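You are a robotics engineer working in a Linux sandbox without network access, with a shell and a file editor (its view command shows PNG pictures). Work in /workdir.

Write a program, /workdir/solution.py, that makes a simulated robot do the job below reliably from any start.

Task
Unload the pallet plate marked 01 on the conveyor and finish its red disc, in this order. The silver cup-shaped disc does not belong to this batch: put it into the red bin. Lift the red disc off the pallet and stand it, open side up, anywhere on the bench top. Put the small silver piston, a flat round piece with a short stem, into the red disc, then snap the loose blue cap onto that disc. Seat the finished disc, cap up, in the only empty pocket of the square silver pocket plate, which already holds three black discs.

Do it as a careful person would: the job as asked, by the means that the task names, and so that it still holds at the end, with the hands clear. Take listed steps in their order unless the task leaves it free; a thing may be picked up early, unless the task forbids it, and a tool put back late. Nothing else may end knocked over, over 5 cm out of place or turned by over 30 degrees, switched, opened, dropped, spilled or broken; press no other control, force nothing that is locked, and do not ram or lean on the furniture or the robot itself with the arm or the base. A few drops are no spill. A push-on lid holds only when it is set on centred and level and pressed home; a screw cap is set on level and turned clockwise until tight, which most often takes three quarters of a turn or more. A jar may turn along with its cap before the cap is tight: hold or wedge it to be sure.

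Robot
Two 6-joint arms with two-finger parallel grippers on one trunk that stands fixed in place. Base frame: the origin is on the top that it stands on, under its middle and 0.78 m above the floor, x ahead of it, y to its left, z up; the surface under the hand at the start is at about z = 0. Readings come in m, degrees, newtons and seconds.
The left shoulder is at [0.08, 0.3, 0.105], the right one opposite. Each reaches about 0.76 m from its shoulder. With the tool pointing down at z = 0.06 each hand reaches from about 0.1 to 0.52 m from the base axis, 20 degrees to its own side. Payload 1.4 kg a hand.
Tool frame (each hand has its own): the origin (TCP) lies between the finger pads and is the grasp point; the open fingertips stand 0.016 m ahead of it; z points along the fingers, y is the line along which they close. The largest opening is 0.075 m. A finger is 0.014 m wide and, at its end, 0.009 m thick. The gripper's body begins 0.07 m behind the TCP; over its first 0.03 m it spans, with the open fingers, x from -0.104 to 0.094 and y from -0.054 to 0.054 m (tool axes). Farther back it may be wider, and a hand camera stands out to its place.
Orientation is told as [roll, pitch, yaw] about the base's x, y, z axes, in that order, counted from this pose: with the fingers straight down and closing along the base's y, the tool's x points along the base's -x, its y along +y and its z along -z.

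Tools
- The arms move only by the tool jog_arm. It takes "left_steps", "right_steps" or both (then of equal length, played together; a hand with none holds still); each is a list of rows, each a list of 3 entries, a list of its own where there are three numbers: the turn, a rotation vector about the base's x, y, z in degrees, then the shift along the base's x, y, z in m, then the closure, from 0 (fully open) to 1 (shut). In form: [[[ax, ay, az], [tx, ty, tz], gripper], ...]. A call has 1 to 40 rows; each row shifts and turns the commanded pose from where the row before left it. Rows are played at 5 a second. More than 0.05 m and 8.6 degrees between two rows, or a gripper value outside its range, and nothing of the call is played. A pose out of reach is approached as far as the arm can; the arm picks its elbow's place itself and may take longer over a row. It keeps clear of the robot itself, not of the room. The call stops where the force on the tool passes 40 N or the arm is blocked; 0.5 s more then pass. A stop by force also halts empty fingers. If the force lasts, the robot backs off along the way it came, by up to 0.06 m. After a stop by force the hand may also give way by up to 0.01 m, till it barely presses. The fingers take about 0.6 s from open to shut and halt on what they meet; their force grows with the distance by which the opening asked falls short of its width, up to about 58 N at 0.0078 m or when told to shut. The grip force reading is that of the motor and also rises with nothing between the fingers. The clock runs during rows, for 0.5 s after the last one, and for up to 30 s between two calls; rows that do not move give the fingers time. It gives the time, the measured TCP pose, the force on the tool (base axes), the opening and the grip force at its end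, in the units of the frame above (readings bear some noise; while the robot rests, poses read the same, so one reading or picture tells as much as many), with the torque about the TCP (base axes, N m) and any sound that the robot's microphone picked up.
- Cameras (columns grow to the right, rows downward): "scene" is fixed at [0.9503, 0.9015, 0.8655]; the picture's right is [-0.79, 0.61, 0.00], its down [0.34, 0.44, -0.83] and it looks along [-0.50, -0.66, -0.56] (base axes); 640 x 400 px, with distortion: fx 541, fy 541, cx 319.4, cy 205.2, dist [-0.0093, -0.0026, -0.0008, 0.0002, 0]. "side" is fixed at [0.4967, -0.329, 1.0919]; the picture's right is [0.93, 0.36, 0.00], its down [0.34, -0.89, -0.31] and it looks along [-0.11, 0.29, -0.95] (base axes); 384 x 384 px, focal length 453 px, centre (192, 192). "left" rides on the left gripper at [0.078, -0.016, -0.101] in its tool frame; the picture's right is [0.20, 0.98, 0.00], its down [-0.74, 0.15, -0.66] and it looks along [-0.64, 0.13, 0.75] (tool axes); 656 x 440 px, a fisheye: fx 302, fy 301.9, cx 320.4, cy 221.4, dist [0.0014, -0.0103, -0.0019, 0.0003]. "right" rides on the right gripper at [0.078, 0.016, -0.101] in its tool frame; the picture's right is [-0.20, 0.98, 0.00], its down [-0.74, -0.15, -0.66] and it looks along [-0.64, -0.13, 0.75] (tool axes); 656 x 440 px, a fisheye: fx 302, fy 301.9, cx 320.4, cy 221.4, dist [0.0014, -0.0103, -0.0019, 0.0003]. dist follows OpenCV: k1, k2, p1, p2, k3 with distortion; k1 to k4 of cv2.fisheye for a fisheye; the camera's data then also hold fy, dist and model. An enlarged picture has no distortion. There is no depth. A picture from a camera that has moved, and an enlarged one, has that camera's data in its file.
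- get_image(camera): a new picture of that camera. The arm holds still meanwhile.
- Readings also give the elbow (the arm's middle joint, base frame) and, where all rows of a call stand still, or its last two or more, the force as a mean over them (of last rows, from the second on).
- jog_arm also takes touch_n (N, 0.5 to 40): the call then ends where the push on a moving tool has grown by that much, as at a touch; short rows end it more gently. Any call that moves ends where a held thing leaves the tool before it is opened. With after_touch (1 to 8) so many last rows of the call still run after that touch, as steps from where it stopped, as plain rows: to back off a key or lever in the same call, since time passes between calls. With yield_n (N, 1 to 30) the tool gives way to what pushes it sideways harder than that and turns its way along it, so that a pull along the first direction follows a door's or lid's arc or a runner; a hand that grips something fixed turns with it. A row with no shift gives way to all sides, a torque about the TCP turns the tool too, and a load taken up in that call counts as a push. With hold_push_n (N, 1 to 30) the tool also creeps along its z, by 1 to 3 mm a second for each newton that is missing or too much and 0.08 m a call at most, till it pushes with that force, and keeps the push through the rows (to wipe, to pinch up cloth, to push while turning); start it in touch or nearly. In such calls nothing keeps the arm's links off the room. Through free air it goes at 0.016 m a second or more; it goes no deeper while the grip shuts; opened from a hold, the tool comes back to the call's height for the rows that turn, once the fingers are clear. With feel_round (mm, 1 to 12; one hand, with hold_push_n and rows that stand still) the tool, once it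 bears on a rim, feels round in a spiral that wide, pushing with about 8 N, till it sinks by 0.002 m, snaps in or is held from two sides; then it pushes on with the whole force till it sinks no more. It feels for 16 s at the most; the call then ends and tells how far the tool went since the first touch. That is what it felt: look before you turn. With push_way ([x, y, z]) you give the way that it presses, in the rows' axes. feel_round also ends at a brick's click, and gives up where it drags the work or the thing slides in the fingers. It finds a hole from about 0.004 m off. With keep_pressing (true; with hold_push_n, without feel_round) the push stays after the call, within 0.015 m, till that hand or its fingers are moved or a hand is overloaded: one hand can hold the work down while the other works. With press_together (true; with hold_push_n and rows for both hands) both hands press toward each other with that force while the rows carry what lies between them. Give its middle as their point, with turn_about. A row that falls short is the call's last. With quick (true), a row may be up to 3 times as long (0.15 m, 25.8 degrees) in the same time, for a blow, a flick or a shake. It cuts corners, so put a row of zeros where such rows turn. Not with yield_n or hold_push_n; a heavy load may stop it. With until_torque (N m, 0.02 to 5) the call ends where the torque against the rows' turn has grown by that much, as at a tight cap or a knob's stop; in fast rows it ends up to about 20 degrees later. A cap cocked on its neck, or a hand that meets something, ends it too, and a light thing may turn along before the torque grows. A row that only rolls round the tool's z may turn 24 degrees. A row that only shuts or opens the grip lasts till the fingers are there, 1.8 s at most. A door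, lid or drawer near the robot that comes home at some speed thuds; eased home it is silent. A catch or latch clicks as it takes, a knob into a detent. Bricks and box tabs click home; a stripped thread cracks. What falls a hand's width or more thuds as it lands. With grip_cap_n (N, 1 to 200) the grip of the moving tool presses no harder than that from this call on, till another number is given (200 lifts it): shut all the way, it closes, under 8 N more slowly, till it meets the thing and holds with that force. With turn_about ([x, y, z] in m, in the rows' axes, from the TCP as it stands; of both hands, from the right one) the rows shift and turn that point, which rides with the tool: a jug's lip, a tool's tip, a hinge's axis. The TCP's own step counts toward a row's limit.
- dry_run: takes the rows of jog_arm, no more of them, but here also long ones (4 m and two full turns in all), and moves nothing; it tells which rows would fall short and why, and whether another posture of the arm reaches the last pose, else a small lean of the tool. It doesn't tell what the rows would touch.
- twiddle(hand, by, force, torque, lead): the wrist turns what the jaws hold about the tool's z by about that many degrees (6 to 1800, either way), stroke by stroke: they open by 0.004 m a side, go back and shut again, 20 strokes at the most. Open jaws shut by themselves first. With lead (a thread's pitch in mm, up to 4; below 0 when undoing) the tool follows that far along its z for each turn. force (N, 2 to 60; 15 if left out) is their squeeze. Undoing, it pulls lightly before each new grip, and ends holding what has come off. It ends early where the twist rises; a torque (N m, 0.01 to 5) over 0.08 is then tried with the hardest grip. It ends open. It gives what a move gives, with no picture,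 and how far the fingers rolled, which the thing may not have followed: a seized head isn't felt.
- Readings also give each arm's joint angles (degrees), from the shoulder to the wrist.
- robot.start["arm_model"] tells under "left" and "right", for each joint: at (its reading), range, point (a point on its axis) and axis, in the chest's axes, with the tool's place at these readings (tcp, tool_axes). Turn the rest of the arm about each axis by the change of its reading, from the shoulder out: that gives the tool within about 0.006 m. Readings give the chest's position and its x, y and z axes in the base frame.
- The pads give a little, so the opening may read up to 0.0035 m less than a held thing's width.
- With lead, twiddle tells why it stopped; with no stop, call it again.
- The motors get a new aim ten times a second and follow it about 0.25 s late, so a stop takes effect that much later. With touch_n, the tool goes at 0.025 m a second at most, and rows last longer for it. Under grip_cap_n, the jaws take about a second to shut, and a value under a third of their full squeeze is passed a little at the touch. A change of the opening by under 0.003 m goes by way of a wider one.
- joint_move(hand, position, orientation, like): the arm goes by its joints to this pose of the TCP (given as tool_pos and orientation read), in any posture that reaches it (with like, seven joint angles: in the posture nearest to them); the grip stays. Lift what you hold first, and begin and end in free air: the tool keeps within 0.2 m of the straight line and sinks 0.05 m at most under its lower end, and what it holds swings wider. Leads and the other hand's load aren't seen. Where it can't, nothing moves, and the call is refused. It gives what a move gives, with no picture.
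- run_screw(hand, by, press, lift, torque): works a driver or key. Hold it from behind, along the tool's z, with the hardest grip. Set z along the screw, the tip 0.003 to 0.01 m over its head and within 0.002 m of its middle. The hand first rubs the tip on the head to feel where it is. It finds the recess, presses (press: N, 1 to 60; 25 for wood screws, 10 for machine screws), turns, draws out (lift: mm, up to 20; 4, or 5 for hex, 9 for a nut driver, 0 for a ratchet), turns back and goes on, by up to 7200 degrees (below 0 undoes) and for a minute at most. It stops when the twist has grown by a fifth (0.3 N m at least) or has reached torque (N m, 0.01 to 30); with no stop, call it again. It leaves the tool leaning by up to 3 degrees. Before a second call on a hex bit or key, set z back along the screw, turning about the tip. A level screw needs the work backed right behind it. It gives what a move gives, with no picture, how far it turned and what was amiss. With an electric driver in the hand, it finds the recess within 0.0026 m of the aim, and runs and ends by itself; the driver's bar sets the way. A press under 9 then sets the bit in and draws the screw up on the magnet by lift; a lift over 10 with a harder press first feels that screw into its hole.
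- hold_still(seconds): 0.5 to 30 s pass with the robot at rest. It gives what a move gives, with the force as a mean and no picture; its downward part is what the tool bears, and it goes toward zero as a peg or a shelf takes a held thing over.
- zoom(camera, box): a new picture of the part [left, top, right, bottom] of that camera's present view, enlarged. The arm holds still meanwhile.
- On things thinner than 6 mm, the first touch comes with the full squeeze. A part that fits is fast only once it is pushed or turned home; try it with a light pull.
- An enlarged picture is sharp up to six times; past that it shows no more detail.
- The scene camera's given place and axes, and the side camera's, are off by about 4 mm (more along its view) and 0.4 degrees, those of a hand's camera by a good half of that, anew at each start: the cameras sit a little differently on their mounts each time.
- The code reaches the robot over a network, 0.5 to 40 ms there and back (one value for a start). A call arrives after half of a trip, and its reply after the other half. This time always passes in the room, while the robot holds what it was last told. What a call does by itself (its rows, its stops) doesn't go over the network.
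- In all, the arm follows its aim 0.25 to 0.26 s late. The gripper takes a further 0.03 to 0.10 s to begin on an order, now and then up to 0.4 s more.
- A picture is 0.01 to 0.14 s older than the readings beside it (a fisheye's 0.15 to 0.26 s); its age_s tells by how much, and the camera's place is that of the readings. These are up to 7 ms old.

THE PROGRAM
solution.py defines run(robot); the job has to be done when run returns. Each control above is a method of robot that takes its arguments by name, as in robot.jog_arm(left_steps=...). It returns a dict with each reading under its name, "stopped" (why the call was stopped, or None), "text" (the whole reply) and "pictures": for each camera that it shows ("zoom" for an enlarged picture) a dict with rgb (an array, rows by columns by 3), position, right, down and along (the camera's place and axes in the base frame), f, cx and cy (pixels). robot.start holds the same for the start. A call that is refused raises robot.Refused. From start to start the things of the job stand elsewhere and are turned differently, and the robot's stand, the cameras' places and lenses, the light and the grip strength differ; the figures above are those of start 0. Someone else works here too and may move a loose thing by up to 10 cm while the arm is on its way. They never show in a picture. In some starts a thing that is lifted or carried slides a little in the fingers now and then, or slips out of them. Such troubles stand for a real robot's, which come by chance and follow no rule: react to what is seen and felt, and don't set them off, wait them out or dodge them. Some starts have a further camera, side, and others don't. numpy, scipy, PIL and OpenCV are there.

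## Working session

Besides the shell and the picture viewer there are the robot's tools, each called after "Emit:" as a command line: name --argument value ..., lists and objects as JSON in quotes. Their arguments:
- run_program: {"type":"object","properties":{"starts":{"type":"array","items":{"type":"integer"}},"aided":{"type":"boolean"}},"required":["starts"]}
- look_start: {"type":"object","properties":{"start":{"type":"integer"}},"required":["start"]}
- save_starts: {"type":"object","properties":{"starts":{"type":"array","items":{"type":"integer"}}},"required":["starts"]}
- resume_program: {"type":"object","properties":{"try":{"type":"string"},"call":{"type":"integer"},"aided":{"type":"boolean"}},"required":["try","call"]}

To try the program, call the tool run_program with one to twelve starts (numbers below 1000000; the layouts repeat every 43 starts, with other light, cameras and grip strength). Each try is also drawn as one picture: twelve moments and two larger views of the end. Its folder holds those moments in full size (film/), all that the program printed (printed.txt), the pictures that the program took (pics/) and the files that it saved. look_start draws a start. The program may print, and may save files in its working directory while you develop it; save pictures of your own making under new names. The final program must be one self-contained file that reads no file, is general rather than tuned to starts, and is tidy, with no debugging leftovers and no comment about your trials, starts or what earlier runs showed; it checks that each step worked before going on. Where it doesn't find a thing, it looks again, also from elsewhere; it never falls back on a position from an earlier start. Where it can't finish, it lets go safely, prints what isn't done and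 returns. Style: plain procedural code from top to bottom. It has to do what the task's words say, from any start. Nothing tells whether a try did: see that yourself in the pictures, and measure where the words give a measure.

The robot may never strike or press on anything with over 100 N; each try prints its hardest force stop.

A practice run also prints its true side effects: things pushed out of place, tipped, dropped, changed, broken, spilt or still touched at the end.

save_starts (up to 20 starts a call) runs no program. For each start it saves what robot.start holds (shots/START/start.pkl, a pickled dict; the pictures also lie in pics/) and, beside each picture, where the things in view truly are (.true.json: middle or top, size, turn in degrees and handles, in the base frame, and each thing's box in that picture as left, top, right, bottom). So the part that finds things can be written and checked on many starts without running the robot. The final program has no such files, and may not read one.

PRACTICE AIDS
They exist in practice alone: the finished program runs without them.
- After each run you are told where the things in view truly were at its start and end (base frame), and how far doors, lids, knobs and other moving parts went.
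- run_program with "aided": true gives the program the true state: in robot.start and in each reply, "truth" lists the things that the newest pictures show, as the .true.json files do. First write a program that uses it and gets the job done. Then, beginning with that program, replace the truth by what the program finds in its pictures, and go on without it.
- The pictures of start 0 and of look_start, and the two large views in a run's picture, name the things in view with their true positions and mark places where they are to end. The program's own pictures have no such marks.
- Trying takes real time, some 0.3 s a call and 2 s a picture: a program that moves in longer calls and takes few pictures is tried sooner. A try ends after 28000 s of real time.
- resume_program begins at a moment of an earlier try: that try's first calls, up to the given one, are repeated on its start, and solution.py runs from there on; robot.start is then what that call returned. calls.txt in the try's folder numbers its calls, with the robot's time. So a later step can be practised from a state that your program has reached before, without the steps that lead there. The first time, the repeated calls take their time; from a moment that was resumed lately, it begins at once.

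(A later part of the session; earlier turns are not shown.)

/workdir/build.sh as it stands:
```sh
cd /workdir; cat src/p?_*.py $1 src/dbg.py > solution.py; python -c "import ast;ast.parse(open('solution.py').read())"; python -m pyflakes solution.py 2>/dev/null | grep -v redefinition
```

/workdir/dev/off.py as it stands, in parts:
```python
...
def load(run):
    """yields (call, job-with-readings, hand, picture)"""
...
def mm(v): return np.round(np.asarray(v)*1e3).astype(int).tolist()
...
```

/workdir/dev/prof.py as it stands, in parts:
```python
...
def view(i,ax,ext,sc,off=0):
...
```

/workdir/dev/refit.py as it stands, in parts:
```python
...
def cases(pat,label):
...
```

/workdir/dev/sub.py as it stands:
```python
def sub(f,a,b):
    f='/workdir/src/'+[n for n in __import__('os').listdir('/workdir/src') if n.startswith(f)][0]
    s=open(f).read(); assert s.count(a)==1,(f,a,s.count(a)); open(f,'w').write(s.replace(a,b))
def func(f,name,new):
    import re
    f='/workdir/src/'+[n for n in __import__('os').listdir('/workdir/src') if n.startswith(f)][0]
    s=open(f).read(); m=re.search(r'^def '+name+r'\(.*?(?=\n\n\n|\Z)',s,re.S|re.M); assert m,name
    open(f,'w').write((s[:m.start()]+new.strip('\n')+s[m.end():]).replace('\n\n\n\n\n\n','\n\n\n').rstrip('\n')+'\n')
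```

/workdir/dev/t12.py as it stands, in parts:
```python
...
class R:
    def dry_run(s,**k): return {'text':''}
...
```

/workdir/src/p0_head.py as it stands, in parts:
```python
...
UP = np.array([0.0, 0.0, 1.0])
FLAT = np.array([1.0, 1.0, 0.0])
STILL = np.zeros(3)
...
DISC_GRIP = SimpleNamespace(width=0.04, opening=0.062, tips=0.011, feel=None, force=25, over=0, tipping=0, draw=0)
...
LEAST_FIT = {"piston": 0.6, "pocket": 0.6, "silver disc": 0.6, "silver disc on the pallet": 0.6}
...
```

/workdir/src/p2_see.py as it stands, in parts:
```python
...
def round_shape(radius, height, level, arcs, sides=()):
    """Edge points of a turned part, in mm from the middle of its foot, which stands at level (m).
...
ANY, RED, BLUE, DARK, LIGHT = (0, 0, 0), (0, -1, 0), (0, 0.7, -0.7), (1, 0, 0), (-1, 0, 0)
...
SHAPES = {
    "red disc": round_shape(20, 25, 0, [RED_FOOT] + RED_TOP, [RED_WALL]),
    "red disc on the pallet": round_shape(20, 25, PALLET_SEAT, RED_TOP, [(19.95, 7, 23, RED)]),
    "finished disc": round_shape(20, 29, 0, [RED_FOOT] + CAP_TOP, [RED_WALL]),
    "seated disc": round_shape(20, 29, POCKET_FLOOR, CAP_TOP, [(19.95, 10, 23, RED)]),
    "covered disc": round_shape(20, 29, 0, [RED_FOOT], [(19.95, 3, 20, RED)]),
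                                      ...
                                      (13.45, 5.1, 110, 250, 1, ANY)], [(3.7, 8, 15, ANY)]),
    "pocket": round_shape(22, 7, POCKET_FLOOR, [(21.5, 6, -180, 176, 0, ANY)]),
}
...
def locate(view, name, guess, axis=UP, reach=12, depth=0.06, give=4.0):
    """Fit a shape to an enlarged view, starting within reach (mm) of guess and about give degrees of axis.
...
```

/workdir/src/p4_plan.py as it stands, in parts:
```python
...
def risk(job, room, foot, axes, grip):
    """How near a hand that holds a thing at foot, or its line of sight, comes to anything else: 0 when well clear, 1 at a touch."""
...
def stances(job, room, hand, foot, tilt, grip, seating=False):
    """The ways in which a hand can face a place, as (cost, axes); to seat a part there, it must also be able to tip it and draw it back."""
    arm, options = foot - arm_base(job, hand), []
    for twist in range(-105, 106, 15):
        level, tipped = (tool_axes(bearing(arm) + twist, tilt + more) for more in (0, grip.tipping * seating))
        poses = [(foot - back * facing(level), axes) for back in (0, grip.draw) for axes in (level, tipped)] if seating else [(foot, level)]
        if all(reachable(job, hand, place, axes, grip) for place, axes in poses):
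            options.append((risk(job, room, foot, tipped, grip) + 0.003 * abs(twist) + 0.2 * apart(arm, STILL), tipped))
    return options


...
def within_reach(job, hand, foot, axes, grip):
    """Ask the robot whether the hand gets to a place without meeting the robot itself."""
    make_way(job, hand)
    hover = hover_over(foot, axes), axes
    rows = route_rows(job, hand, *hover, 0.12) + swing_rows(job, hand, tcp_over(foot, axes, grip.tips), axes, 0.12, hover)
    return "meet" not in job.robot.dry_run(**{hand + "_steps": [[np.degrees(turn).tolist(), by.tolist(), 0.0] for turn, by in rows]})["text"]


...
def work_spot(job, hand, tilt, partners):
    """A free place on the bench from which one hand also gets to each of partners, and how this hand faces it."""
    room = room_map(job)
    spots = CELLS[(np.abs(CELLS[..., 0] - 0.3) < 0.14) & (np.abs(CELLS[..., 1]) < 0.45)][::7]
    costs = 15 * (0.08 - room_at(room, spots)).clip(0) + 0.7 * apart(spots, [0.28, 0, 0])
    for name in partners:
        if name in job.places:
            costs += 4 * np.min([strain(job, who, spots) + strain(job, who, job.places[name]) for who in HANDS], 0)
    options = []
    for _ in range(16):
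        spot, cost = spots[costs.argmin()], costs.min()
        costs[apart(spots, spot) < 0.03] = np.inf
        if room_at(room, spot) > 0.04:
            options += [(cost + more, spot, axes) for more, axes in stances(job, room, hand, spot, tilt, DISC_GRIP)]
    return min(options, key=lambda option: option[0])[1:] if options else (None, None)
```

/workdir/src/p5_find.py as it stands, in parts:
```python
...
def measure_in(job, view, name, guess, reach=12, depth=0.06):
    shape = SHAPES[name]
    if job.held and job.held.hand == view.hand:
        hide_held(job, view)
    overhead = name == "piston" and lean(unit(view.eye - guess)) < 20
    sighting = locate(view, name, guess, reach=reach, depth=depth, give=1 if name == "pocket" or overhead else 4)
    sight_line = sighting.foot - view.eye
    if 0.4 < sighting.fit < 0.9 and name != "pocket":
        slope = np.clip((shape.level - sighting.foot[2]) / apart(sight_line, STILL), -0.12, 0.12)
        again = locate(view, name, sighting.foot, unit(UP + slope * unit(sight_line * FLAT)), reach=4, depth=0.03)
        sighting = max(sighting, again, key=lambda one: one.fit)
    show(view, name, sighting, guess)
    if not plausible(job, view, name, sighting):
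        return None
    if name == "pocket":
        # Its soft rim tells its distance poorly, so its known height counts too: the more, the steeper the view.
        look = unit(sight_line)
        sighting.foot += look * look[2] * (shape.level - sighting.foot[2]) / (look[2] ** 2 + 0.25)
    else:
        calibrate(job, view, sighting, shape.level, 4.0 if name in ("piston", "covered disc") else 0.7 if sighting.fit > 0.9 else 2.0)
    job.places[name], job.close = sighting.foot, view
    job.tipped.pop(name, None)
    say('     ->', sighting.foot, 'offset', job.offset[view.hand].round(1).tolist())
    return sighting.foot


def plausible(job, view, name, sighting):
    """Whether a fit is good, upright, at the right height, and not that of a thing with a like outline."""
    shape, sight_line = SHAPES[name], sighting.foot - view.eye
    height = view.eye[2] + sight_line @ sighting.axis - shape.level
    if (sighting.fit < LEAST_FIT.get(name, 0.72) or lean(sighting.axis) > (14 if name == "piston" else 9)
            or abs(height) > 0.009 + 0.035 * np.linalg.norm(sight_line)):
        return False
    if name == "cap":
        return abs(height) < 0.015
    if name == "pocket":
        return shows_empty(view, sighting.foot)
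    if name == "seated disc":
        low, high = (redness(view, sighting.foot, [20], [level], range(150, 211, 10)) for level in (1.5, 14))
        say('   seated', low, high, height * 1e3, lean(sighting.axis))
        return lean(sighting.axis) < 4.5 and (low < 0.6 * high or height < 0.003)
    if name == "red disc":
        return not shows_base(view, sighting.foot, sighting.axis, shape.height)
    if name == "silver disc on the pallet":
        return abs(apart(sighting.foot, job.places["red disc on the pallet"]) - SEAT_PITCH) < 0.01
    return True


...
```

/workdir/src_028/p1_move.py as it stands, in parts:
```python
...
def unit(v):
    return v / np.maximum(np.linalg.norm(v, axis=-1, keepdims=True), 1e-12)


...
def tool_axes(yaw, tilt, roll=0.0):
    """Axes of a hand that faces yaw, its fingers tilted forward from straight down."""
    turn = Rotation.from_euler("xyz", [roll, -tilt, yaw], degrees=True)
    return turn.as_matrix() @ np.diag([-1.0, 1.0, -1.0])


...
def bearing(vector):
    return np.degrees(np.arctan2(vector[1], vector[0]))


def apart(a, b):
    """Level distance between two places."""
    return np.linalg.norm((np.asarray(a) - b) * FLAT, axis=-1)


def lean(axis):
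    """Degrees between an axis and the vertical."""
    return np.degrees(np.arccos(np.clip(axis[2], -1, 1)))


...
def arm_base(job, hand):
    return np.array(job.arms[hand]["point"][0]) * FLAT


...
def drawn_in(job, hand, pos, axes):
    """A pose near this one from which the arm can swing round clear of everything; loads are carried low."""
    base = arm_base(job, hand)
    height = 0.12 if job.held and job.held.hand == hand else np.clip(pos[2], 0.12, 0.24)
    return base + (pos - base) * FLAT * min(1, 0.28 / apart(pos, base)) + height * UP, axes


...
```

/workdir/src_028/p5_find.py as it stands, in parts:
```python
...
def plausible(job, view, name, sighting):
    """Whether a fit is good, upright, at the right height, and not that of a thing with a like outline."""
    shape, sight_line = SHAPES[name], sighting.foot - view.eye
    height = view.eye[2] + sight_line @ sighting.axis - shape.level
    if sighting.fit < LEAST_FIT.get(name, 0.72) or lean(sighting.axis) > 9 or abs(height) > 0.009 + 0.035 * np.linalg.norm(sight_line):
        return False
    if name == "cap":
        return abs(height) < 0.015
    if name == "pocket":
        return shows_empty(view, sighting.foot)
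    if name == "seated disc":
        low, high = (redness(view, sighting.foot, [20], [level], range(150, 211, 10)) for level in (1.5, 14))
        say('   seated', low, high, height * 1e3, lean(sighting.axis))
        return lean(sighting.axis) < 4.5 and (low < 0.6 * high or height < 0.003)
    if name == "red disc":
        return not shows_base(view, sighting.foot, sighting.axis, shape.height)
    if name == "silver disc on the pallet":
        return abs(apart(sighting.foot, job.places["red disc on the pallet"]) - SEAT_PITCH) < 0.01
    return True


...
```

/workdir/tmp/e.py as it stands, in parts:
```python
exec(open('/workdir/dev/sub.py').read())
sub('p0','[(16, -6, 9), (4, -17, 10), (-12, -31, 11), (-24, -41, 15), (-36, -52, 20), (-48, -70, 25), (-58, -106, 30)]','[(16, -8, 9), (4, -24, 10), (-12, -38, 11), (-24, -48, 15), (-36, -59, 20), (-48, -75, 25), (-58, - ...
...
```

```bash
cd /workdir; cat > dev/t14.py <<'E'
exec(open('dev/refit.py').read())
SHAPES["A"]=round_shape(15,16,0,[(13.45,5.1,-180,176,1,ANY),(3.2,15.5,-180,150,0.5,ANY)])
SHAPES["B"]=round_shape(15,16,0,[(14.4,4.5,-180,176,0,ANY)])
SHAPES["C"]=round_shape(15,16,0,[(13.45,5.1,-180,176,1,ANY)])
for pat in ('036','037','038'):
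  for tag,v,g,e in cases(pat,'piston'):
    ang=lean(unit(v.eye-g))
    if ang>32 or np.linalg.norm(v.eye)>.3: continue
    s=f'{tag:18} ang {ang:3.0f} g {mm(g)} '
    for n,give in (('piston',4),('A',2),('B',1),('C',1)):
        f=locate(v,n,g,reach=12,depth=.06,give=give); s+=f'| {f.fit:.2f} {mm(f.foot-g)} {lean(f.axis):2.0f} '
    print(s)
E
python dev/t14.py
```

```text
036_start74:42     ang  29 g [-2, 2, 4] | 0.83 [1, -2, -4]  0 | 0.72 [3, -2, -2]  1 | 0.75 [2, -2, -2]  3 | 0.78 [3, -2, -2]  1 
037_start3:21      ang   8 g [-5, -3, -1] | 0.92 [5, 3, 2] 10 | 0.95 [4, 3, 0]  4 | 0.50 [6, 3, 10]  4 | 0.46 [7, 4, 20]  3 
037_start3:44      ang  22 g [-3, 0, -10] | 0.36 [-3, 0, -2] 11 | 0.54 [-4, 0, -4]  2 | 0.52 [-3, 0, -1]  9 | 0.46 [0, 0, 3]  0 
037_start3:52      ang   8 g [-6, -4, 2] | 0.93 [6, 4, -2]  9 | 0.86 [5, 4, -4]  3 | 0.75 [6, 3, -1]  0 | 0.77 [6, 3, -3]  0 
037_start3:81      ang  10 g [-2, 0, -11] | 0.48 [2, 0, 7] 26 | 0.59 [0, 0, -1]  1 | 0.62 [0, 1, 0]  0 | 0.58 [0, 0, -1]  0 
037_start3:85      ang  10 g [1, 0, 1] | 0.54 [-1, 0, -1]  1 | 0.60 [-3, -1, -6]  2 | 0.51 [1, 3, 11]  0 | 0.57 [1, 3, 10]  0 
037_start31:40     ang  25 g [0, -2, 2] | 0.73 [0, 2, -2]  1 | 0.71 [0, 1, -1]  1 | 0.72 [5, 0, 10]  7 | 0.78 [-1, 1, -3]  1 
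037_start31:45     ang  28 g [3, 0, 1] | 0.78 [-3, 0, -1]  3 | 0.66 [-1, 0, 1]  2 | 0.73 [-2, 0, 0]  1 | 0.74 [-2, 0, -1]  0 
037_start46:21     ang   8 g [-3, 0, -2] | 0.92 [3, 0, 3] 10 | 0.91 [3, -1, 0]  4 | 0.94 [2, -1, 0]  0 | 0.91 [2, -1, -2]  0 
037_start46:33     ang  15 g [0, 1, 0] | 0.58 [0, -1, -1]  6 | 0.72 [0, -1, -1]  3 | 0.65 [0, -1, 0]  0 | 0.69 [-1, -1, -2]  0 
037_start46:40     ang  16 g [0, 2, -1] | 0.42 [1, -2, 2]  3 | 0.59 [-2, -2, -6]  1 | 0.34 [-12, 5, -24]  0 | 0.50 [-2, -2, -6]  0 
037_start74:27     ang  29 g [-2, 1, 4] | 0.66 [1, -1, -4]  2 | 0.61 [4, -1, 0]  0 | 0.67 [2, -1, -2]  4 | 0.68 [2, -1, -3]  3 
038_start3:21      ang   8 g [-4, -3, -6] | 0.92 [4, 2, 1]  9 | 0.93 [4, 2, -1]  4 | 0.29 [6, 3, 16]  2 | 0.98 [6, 3, 18]  6 
038_start3:29      ang  12 g [-1, -1, -2] | 0.61 [2, 1, 4]  8 | 0.74 [1, 1, 1]  3 | 0.72 [2, 1, 6]  6 | 0.27 [2, 2, 7]  7 
038_start3:33      ang  16 g [-1, 1, -5] | 0.38 [2, -1, 7]  7 | 0.56 [-1, 0, -1]  3 | 0.54 [-1, -1, -2]  0 | 0.56 [-1, -1, -3]  0 
038_start3:39      ang  18 g [-2, 0, -5] | 0.23 [5, 0, 13]  3 | 0.56 [4, 0, 11]  4 | 0.36 [-13, 6, -26]  0 | 0.30 [-9, 8, -13]  0 
038_start3:57      ang  17 g [1, -1, -2] | 0.96 [-1, 1, 2]  3 | 0.92 [-1, 1, 2]  2 | 0.94 [-1, 1, 2]  0 | 0.92 [-1, 1, 1]  0 
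038_start31:21     ang  23 g [5, 2, 4] | 0.70 [-5, -2, -4]  1 | 0.81 [-4, -2, -3]  0 | 0.80 [-5, -2, -4]  3 | 0.78 [-4, -2, -4]  1 
038_start31:35     ang  24 g [-7, -2, -26] | 0.60 [0, 3, 12]  8 | 0.79 [-6, 5, -1]  1 | 0.78 [-6, 5, 0]  3 | 0.76 [-6, 5, -2]  2 
038_start31:54     ang  15 g [-2, -1, -2] | 0.93 [2, 1, 2]  4 | 0.93 [1, 1, 1]  1 | 1.00 [1, 1, 2]  0 | 1.00 [1, 1, 0]  0 
038_start31:57     ang  16 g [1, 1, 0] | 0.96 [-1, -1, 0]  2 | 0.94 [-1, -1, 1]  2 | 0.98 [-2, -1, 0]  2 | 0.97 [-1, -1, -1]  0 
038_start31:74     ang  15 g [-1, 2, -2] | 0.98 [1, -2, 2]  5 | 0.92 [1, -2, 1]  3 | 0.96 [1, -2, 1]  0 | 0.96 [1, -2, 0]  0 
038_start46:21     ang   7 g [-3, 1, -5] | 0.92 [3, -1, 2] 10 | 0.96 [3, -1, -1]  4 | 1.00 [2, -1, -2]  0 | 0.98 [2, -2, -3]  0 
038_start46:25     ang  12 g [1, 3, 5] | 0.51 [0, -2, -1] 13 | 0.71 [-2, -3, -10]  1 | 0.62 [-2, -2, -6]  0 | 0.57 [-1, -2, -5]  0 
038_start46:28     ang  13 g [2, 4, 2] | 0.52 [-4, -5, -12]  5 | 0.78 [-3, -3, -9]  1 | 0.57 [-3, -3, -7]  0 | 0.65 [-3, -3, -9]  0 
038_start46:43     ang  12 g [0, -3, -1] | 0.91 [0, 3, 1]  6 | 0.88 [0, 3, 0]  2 | 0.96 [0, 2, 0]  0 | 0.93 [0, 2, -1]  0 
038_start74:20     ang  24 g [2, 0, 4] | 0.69 [-2, 0, -4]  1 | 0.69 [0, 1, -1]  1 | 0.73 [-1, 0, -2]  3 | 0.75 [-1, 0, -3]  2 
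038_start74:42     ang  28 g [-2, 1, 2] | 0.73 [2, -1, -2]  1 | 0.71 [3, -1, 0]  1 | 0.70 [3, -1, 0]  3 | 0.76 [2, -1, -2]  2 
```

```bash
cd /workdir; python - <<'E'
exec(open('/workdir/dev/sub.py').read())
sub('p5','''    if (sighting.fit < LEAST_FIT.get(name, 0.72) or lean(sighting.axis) > (14 if name == "piston" else 9)
            or abs(height) > 0.009 + 0.035 * np.linalg.norm(sight_line)):
        return False
''','''    if sighting.fit < LEAST_FIT.get(name, 0.72) or lean(sighting.axis) > 9 or abs(height) > 0.009 + 0.035 * np.linalg.norm(sight_line):
        return False
''')
sub('p5','''    overhead = name == "piston" and lean(unit(view.eye - guess)) < 20
    sighting = locate(view, name, guess, reach=reach, depth=depth, give=1 if name == "pocket" or overhead else 4)
    sight_line = sighting.foot - view.eye
    if 0.4 < sighting.fit < 0.9 and name != "pocket":
''','''    form = "piston from above" if name == "piston" and lean(unit(view.eye - guess)) < 25 else name
    flat = form in ("pocket", "piston from above")
    sighting = locate(view, form, guess, reach=reach, depth=depth, give=1 if flat else 4)
    sight_line = sighting.foot - view.eye
    if 0.4 < sighting.fit < 0.9 and not flat:
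''')
sub('p2','''    "pocket": round_shape(''','''    "piston from above": round_shape(15, 16, 0, [(13.45, 5.1, -180, 176, 1, ANY), (3.2, 15.5, -180, 150, 0.5, ANY)]),
    "pocket": round_shape(''')
E
sed -n '/insert_piston/,/snap_cap/p' runs/035_start39/out.txt | grep -v -e '->' -e 'inside' | cut -c1-200 | head -90
```

```text
74 ===== insert_piston
75       # left hand would fall short: row 9 (row 9: the arm would meet the robot's body; short by 0.051 m and 0.0 degrees; no clear posture reaches the last pose from here; it does with the tool turn
76 plan left 5 [60, 0] 0.35 0.224 BLOCKED
77       # left hand would fall short: row 6, 9 (row 6: joint 4 at its end (1 is at the shoulder); short by 0.004 m and 3.0 degrees; no clear posture reaches the last pose from here)
78 plan left 15 [-75, 0] 0.411 0.345 
79       # left hand out of reach, approached as far as the arm can: row 19 (row 19: joint 4 at its end (1 is at the shoulder); short by 0.004 m and 2.0 degrees)
81 confirm left piston [126.1, 208.6, 1.5] [(0.77, [150.0, 199.0, 0.0])]
82    fit l piston 0.932 [152.4, 201.6, 1.4] ax [-0.4, -2.3] d [2.5, 2.6, 1.4] err [21, -2, 1] 0
83       # left hand would fall short: row 3, 4, 5, 6, 7, 8 (row 3: the arm would meet the robot's body; short by 0.002 m and 10.0 degrees; another posture of the arm reaches the last pose)
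84       # left hand would fall short: row 1 (row 1: joint 4 at its end (1 is at the shoulder); short by 0.005 m and 0.0 degrees; another posture of the arm reaches the last pose)
84 plan left 10 [45, 0] 0.283 0.188 BLOCKED
85       # left hand would fall short: row 4 (row 4: the arm would meet the robot's body; short by 0.023 m and 0.0 degrees; no clear posture reaches the last pose from here; it does with the tool turn
86       # left hand would fall short: row 1 (row 1: joint 4 at its end (1 is at the shoulder); short by 0.005 m and 0.0 degrees; another posture of the arm reaches the last pose)
86 plan left 15 [-45, 0] 0.393 0.328 BLOCKED
87       # left hand would fall short: row 3 (row 3: the arm would meet the robot's body; short by 0.032 m and 0.0 degrees; no clear posture reaches the last pose from here; it does with the tool turn
88       # left hand would fall short: row 1 (row 1: joint 4 at its end (1 is at the shoulder); short by 0.005 m and 0.0 degrees; another posture of the arm reaches the last pose)
88 plan left 25 [-75, 0] 0.448 0.323 BLOCKED
89       # left hand would fall short: row 3, 4, 5, 6, 7, 8, 9 (row 3: the arm would meet the robot's body; short by 0.002 m and 12.0 degrees; another posture of the arm reaches the last pose)
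90       # left hand would fall short: row 1 (row 1: joint 4 at its end (1 is at the shoulder); short by 0.005 m and 0.0 degrees; another posture of the arm reaches the last pose)
90 plan left 5 [75, 0] 0.526 0.401 BLOCKED
91       # left hand would fall short: row 1, 2, 3, 4, 5, 6, 7, 8, 9, 10 (row 1: joint 4 at its end (1 is at the shoulder); short by 0.001 m and 6.0 degrees; no clear posture reaches the last pose fro
92       # left hand would fall short: row 1 (row 1: joint 4 at its end (1 is at the shoulder); short by 0.005 m and 0.0 degrees; another posture of the arm reaches the last pose)
92 plan left 5 [105, 0] 0.916 0.79 
93       # left hand out of reach, approached as far as the arm can: row 1 (row 1: joint 4 at its end (1 is at the shoulder); short by 0.005 m and 0.0 degrees)
94       # right hand would fall short: row 7, 8, 9, 10 (row 7: the arm would meet the other arm; short by 0.045 m and 0.0 degrees; no clear posture reaches the last pose from here)
94 plan right 20 [0] 0.203 0.173 BLOCKED
95       # left hand out of reach, approached as far as the arm can: row 1 (row 1: joint 4 at its end (1 is at the shoulder); short by 0.005 m and 0.0 degrees)
96       # right hand would fall short: row 9, 10, 11, 12 (row 9: the arm would meet the other arm; short by 0.042 m and 0.0 degrees; no clear posture reaches the last pose from here; it does with the
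96 plan right 25 [45] 0.318 0.258 BLOCKED
97       # left hand out of reach, approached as far as the arm can: row 1 (row 1: joint 4 at its end (1 is at the shoulder); short by 0.003 m and 0.0 degrees)
98       # right hand would fall short: row 10, 11, 12 (row 10: the arm would meet the other arm; short by 0.016 m and 0.0 degrees; no clear posture reaches the last pose from here; it does with the t
98 plan right 50 [0] 0.397 0.187 BLOCKED
100 plan right 50 [30] 0.572 0.362 
102 confirm right piston [151.8, 202.4, 0.3] [(0.6, [115.0, 225.0, 0.0])]
103    fit r piston 0.886 [123.7, 205.1, 7.8] ax [-0.1, -0.6] d [8.6, -19.9, 7.8] err [-7, 1, 8] 0
104 plan right 45 [15] 0.354 0.174 
107    fit r piston 0.864 [125.2, 202.8, 4.7] ax [-0.2, -0.4] d [-3.5, -0.5, 3.4] err [-6, -1, 5] 0
108       # right hand out of reach, approached as far as the arm can: row 1 (row 1: the arm would meet the robot's body; short by 0.01 m and 1.0 degrees)
109       # right hand out of reach, approached as far as the arm can: row 1 (row 1: the arm would meet the robot's body; short by 0.006 m and 0.0 degrees)
109 BUMP piston
111 ===== insert_piston
113       # left hand would fall short: row 11 (row 11: the arm would meet the robot's body; short by 0.036 m and 0.0 degrees; no clear posture reaches the last pose from here)
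114 plan left 5 [-60, 0] 0.775 0.65 BLOCKED
115       # left hand would fall short: row 10, 13 (row 10: joint 4 at its end (1 is at the shoulder); short by 0.02 m and 1.0 degrees; no clear posture reaches the last pose from here)
116 plan left 5 [90, 0] 0.947 0.822 
117       # left hand out of reach, approached as far as the arm can: row 28 (row 28: joint 4 at its end (1 is at the shoulder); short by 0.008 m and 0.0 degrees)
119 confirm left piston [124.0, 202.4, 0.5] [(0.88, [156.0, 203.0, 0.0])]
120    fit l piston 0.784 [154.5, 203.3, 0.5] ax [1.7, 0.1] d [-1.5, 0.5, 0.5] err [23, -1, 0] 0
121       # left hand would fall short: row 1, 2, 3, 4, 5, 6, 7, 8, 9, 10 (row 1: joint 4 at its end (1 is at the shoulder); short by 0.001 m and 4.0 degrees; no clear posture reaches the last pose fr
122       # left hand would fall short: row 1 (row 1: joint 4 at its end (1 is at the shoulder); short by 0.007 m and 0.0 degrees; another posture of the arm reaches the last pose)
122 plan left 5 [-105, 0] 1.038 0.912 
123       # left hand out of reach, approached as far as the arm can: row 1 (row 1: joint 4 at its end (1 is at the shoulder); short by 0.007 m and 0.0 degrees)
124       # right hand would fall short: row 10, 11, 12 (row 10: the arm would meet the other arm; short by 0.034 m and 0.0 degrees; no clear posture reaches the last pose from here; it does with the 
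124 plan right 50 [30] 0.576 0.366 BLOCKED
125       # left hand would fall short: row 1, 2, 3, 4, 5, 6, 7, 8, 9, 10 (row 1: joint 4 at its end (1 is at the shoulder); short by 0.003 m and 19.0 degrees; no clear posture reaches the last pose f
125 plan left 5 [-105] 0.972 0.912 
126       # left hand out of reach, approached as far as the arm can: row 2 (row 2: joint 4 at its end (1 is at the shoulder); short by 0.002 m and 7.0 degrees)
127       # left hand out of reach, approached as far as the arm can: row 1 (row 1: joint 4 at its end (1 is at the shoulder); short by 0.001 m and 3.0 degrees)
128 confirm left piston [154.6, 203.5, 0.2] [(0.9, [158.0, 205.0, 0.0])]
129    fit l piston 0.807 [156.1, 205.3, -2.1] ax [-0.5, 0.9] d [-1.9, -0.1, -2.1] err [25, 1, -2] 0
130       # left hand would fall short: row 1, 2, 3, 4, 5, 6, 7, 8, 9 (row 1: joint 4 at its end (1 is at the shoulder); short by 0.003 m and 20.0 degrees; no clear posture reaches the last pose from 
130 plan left 5 [-105] 1.052 0.992 
131       # left hand out of reach, approached as far as the arm can: row 1 (row 1: joint 4 at its end (1 is at the shoulder); short by 0.001 m and 4.0 degrees)
132       # left hand out of reach, approached as far as the arm can: row 1 (row 1: joint 4 at its end (1 is at the shoulder); short by 0.001 m and 3.0 degrees)
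133       # left hand out of reach, approached as far as the arm can: row 2 (row 2: joint 4 at its end (1 is at the shoulder); short by 0.001 m and 7.0 degrees)
134    fit l piston 0.773 [155.6, 204.1, 0.0] ax [1.6, 0.5] d [-1.2, -0.3, 1.1] err [25, 0, 0] 0
135       # left hand out of reach, approached as far as the arm can: row 2 (row 2: joint 4 at its end (1 is at the shoulder); short by 0.001 m and 7.0 degrees)
136       # left hand out of reach, approached as far as the arm can: row 1 (row 1: the arm would meet the robot's body; short by 0.001 m and 4.0 degrees)
137       # left hand out of reach, approached as far as the arm can: row 1 (row 1: the arm would meet the robot's body; short by 0.003 m and 7.0 degrees)
138    fit l piston 0.818 [155.8, 204.8, 0.0] ax [1.8, 0.5] d [-0.1, 0.6, 0.0] err [25, 1, 0] 0
139       # left hand out of reach, approached as far as the arm can: row 1 (row 1: the arm would meet the robot's body; short by 0.003 m and 7.0 degrees)
140       # left hand out of reach, approached as far as the arm can: row 1 (row 1: the arm would meet the robot's body; short by 0.002 m and 4.0 degrees)
140 BUMP piston
141       # left hand out of reach, approached as far as the arm can: row 1 (row 1: joint 4 at its end (1 is at the shoulder); short by 0.004 m and 0.0 degrees)
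142       # left hand out of reach, approached as far as the arm can: row 1 (row 1: the arm would meet the robot's body; short by 0.001 m and 4.0 degrees)
142 ===== insert_piston
143       # left hand would fall short: row 3 (row 3: the arm would meet the robot's body; short by 0.032 m and 0.0 degrees; no clear posture reaches the last pose from here; it does with the tool tur
144       # left hand would fall short: row 1 (row 1: joint 4 at its end (1 is at the shoulder); short by 0.016 m and 0.0 degrees; another posture of the arm reaches the last pose)
144 plan left 5 [105, 0] 1.178 1.053 BLOCKED
145       # left hand would fall short: row 1, 2, 3, 4, 5, 6, 7, 8, 9, 10 (row 1: the arm would meet the robot's body; short by 0.003 m and 21.0 degrees; another posture of the arm reaches the last po
146       # left hand would fall short: row 1 (row 1: joint 4 at its end (1 is at the shoulder); short by 0.016 m and 0.0 degrees; another posture of the arm reaches the last pose)
146 plan left 5 [-75, 0] 1.413 1.288 BLOCKED
147       # left hand would fall short: row 6 (row 6: the arm would meet the robot's body; short by 0.053 m and 0.0 degrees; no clear posture reaches the last pose from here; it does with the tool tur
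148       # left hand would fall short: row 1 (row 1: joint 4 at its end (1 is at the shoulder); short by 0.016 m and 0.0 degrees; another posture of the arm reaches the last pose)
148 plan left 30 [45, 0] 1.562 1.406 BLOCKED
149       # left hand would fall short: row 1, 2, 3, 4, 5, 6, 7, 8, 9, 10 (row 1: joint 4 at its end (1 is at the shoulder); short by 0.003 m and 24.0 degrees; no clear posture reaches the last pose f
150       # left hand would fall short: row 1 (row 1: joint 4 at its end (1 is at the shoulder); short by 0.016 m and 0.0 degrees; another posture of the arm reaches the last pose)
150 plan left 30 [-60, 0] 1.711 1.556 
151       # left hand out of reach, approached as far as the arm can: row 1 (row 1: the arm would meet the robot's body; short by 0.001 m and 7.0 degrees)
152       # left hand out of reach, approached as far as the arm can: row 1 (row 1: the arm would meet the robot's body; short by 0.001 m and 7.0 degrees)
```

```bash
cd /workdir; python - <<'E'
import pickle,glob,re,collections
L,EX=pickle.load(open('runs/035_start39/log.pkl','rb'))
print(L[77][2].keys(), len(L[77][1]['left_steps'])); print(L[77][2]['text']); print(L[79][2]['stopped'],'|',L[93][2]['stopped'], len(L[93][1]['left_steps']))
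print(L[104][2]['text'], L[104][1])
for r in sorted(glob.glob('runs/03[345]*')):
    try: L,EX=pickle.load(open(r+'/log.pkl','rb'))
    except: continue
    if r.endswith('39'): continue
    for n,(name,k,rep) in enumerate(L):
        t=rep.get('text','')
        if name=='dry_run' and 'fall short' in t: print(r[5:],n,'DRY',len(list(k.values())[0]),t.split('fall short:')[1][:130].replace('\n',' '))
        elif name=='jog_arm' and 'out of reach' in t: print(r[5:],n,'JOG',len(list(k.values())[0]),rep['stopped'],t.split('the arm can:')[1][:110].split('\n')[0])
E
sed -n '/insert_piston/,/snap_cap/p' runs/035_start39/out.txt | grep -v -e '->' -e 'inside' -e '#' -e BLOCKED| cut -c1-130 | sed -n '32,60p'
```

```text
dict_keys(['stopped', 'text', 'left hand would fall short', 'truth', 'pictures', 'real']) 9
left hand would fall short: row 6, 9 (row 6: joint 4 at its end (1 is at the shoulder); short by 0.004 m and 3.0 degrees; no clear posture reaches the last pose from here)
None | None 28
every row is in reach {'right_steps': [[[-4.76136036419183, 0.4959076539588071, -11.061976780096607], [-0.041302378955281716, 0.010522262795732318, 0.0044433287122194465], 0.0], [[0.0, 0.0, 0.0], [0.0, 0.0, 0.0], 0.0], [[-0.05811861019962382, 0.12221520342682866, 0.0193221149334156], [-0.00520076749480354, 0.040987714134697595, -0.08009787710074867], 0.0]]}
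033_start14 16 JOG 9 None  row 3 (row 3: joint 4 at its end (1 is at the shoulder); short by 0.008 m and 5.0 degrees)
033_start14 41 DRY 8  row 8 (row 8: the arm would meet the robot's body; short by 0.007 m and 0.0 degrees; no clear posture reaches the last pose from 
033_start14 125 DRY 7  row 7 (row 7: the arm would meet the robot's body; short by 0.029 m and 0.0 degrees; no clear posture reaches the last pose from 
033_start6 77 DRY 3  row 3 (row 3: the arm would meet the robot's body; short by 0.017 m and 0.0 degrees; no clear posture reaches the last pose from 
035_start37 67 JOG 10 None  row 4 (row 4: the arm would meet the robot's body; short by 0.01 m and 0.0 degrees)
035_start37 68 JOG 4 None  row 1 (row 1: the arm would meet the robot's body; short by 0.014 m and 0.0 degrees)
035_start37 136 DRY 7  row 7 (row 7: the arm would meet the robot's body; short by 0.023 m and 0.0 degrees; no clear posture reaches the last pose from 
168 plan left 30 [-60] 1.734 1.644 
172    fit l piston 0.773 [155.8, 204.8, 0.2] ax [0.8, 1.1] d [-0.4, -0.8, 0.6] err [25, 1, 0] 0
178    fit l piston 0.909 [154.6, 201.7, 2.3] ax [1.1, -1.4] d [-1.4, -3.4, 2.2] err [24, -2, 2] 0
180 BUMP piston
182 ===== insert_piston
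184 plan left 5 [60, 0] 2.091 1.966 
186 confirm left piston [152.2, 203.7, 0.7] [(0.76, [156.0, 204.0, 0.0])]
187    fit l piston 0.841 [153.5, 204.3, 2.3] ax [3.5, 0.3] d [-2.4, 0.4, 2.3] err [22, 0, 2] 0
189 plan left 5 [60, 0] 2.101 1.976 
191 plan right 50 [45] 1.711 1.501 
193 confirm right piston [155.6, 203.9, 1.0] [(0.74, [129.0, 201.0, 0.0])]
194    fit r piston 0.909 [126.4, 202.6, -4.0] ax [-0.3, 0.9] d [-2.9, 2.1, -4.0] err [-5, -1, -4] 0
198 plan right 50 [60] 1.923 1.713 
201    fit r piston 0.932 [122.7, 202.0, 0.1] ax [-0.2, 0.3] d [-0.3, -0.8, 0.9] err [-8, -2, 0] 0
205    fit r piston 0.909 [123.7, 201.8, 0.2] ax [-0.1, 0.2] d [1.0, -0.3, 0.3] err [-7, -2, 0] 0
208 gripped piston 0.006 [14.4, 0.0, 15.1]
210 spot [204.0, 68.0, 0.0]
212 spot [204.0, 68.0, 0.0]
214    fit r held piston 0.864 [183.3, 16.3, 83.5] ax [1.3, 1.5] d [-0.2, 1.4, -1.0] err [-9, -4, -1] 2
216 set down [205.8, 73.3, -3.5]
219    fit r piston 0.875 [197.5, 55.4, 0.5] ax [0.6, -0.2] d [-6.5, -12.6, 0.5] err [-10, -4, 1] 0
223 plan left 15 [0, 0] 0.121 0.056 
225 confirm left piston [197.2, 54.7, 0.0] [(0.74, [234.0, 53.0, 0.0])]
226    fit l piston 0.898 [233.0, 53.3, 0.8] ax [-0.1, -1.1] d [-1.4, 0.4, 0.8] err [25, -6, 1] 0
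228 plan left 15 [0, 0] 0.13 0.064 
231    fit l piston 0.909 [232.5, 51.8, -0.0] ax [0.2, -0.9] d [0.0, -1.3, -0.2] err [24, -7, 0] 0
233 touch at 2.278
240 gripped piston 0.006 [3.0, -0.0, 24.7]
243 plan left 15 [0] 0.065 0.065 
```

```bash
cd /workdir; python - <<'E'
exec(open('/workdir/dev/sub.py').read())
sub('p1','''    return base + (pos - base) * FLAT * min(1, 0.28 / apart(pos, base)) + height * UP, axes''','''    return base + unit((pos - base) * FLAT) * np.clip(apart(pos, base), 0.2, 0.28) + height * UP, axes''')
sub('p4','''            options.append((risk(job, room, foot, tipped, grip) + 0.003 * abs(twist) + 0.2 * apart(arm, STILL), tipped))''',
'''            options.append((risk(job, room, foot, tipped, grip) + 0.003 * abs(twist) + max(0.2 * reach, 8 * (0.19 - reach)), tipped))''')
sub('p4','''    arm, options = foot - arm_base(job, hand), []
    for twist in range(-105, 106, 15):
        level, tipped = (tool_axes(bearing(arm) + twist, tilt + more)''','''    straight, reach, options = bearing(foot - arm_base(job, hand)), apart(foot, arm_base(job, hand)), []
    for twist in range(-105, 106, 15):
        level, tipped = (tool_axes(straight + twist, tilt + more)''')
sub('p4','''    return "meet" not in job.robot.dry_run(**{hand + "_steps": [[np.degrees(turn).tolist(), by.tolist(), 0.0] for turn, by in rows]})["text"]''',
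'''    steps = [[np.degrees(turn).tolist(), by.tolist(), 0.0] for turn, by in rows]
    return "fall short" not in job.robot.dry_run(**{hand + "_steps": steps})["text"]''')
sub('p4','''"""Ask the robot whether the hand gets to a place without meeting the robot itself."""''','''"""Ask the robot whether the hand gets to a place without meeting a joint's end or the robot itself."""''')
sub('p4','''    return min(options, key=lambda option: option[0])[1:] if options else (None, None)''',
'''    return next(((spot, axes) for _, spot, axes in sorted(options, key=lambda option: option[0])[:30]
                 if within_reach(job, hand, spot, axes, DISC_GRIP)), (None, None))''')
E
sh build.sh; cat dev/sum.py
```

```text
import sys,glob,re
for run in sorted(glob.glob('/workdir/runs/'+sys.argv[1]+'*')):
    try: T=open(run+'/out.txt').read().split('\n')
    except Exception: print(run,'no log'); continue
    ev=[]
    for l in T:
        n=l.split(' ')[0]
        if '=====' in l: ev.append(n+':'+l.split()[-1].split('_')[0].upper())
        elif 'LOST' in l: ev.append(n+':LOST-'+l.split()[2])
        elif 'BUMP' in l: ev.append(n+':BUMP-'+l.split()[2])
        elif 'thud' in l: ev.append(n+':thud')
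        elif 'gripped' in l and float(l.split('[')[0].split()[-1])<.003: ev.append(n+':missed')
        elif 'piston_in sunk' in l: ev.append(l.split()[1][:3]+'%.0f'%float(l.split()[-1]))
        elif 'cap sunk' in l: ev.append('cap%.1f'%float(l.split()[-2])+l.split()[-1][0])
        elif ' pressed ' in l: ev.append('press'+l.split()[-1][0])
        elif 'centre cap' in l: ev.append('centre')
        elif 'in pocket' in l: ev.append('pk'+l.split('pocket ')[1].replace(' ',''))
        elif ' turn ' in l and '#' not in l: ev.append(n+':turn')
        elif 'set down' in l: ev.append('down')
        elif 'BLOCKED' in l: ev.append('blk')
        elif '#' in l and 'stopped' in l and 'changed by as much' not in l and 'left the tool' not in l: ev.append(n+':STOP('+l.split('): ')[-1][:30]+')')
        elif '#' in l and 'out of reach' in l: ev.append(n+':reach')
        elif ' plan ' in l and '#' not in l:
            c=float(l.split(']')[-1].split()[0])
            if c>.8: ev.append(n+':risk%.1f'%c)
        elif ' real ' in l: ev.append('| %s calls %.0fs'%(n,float(l.split()[2])))
    print(run.split('/')[-1],' '.join(ev))
```

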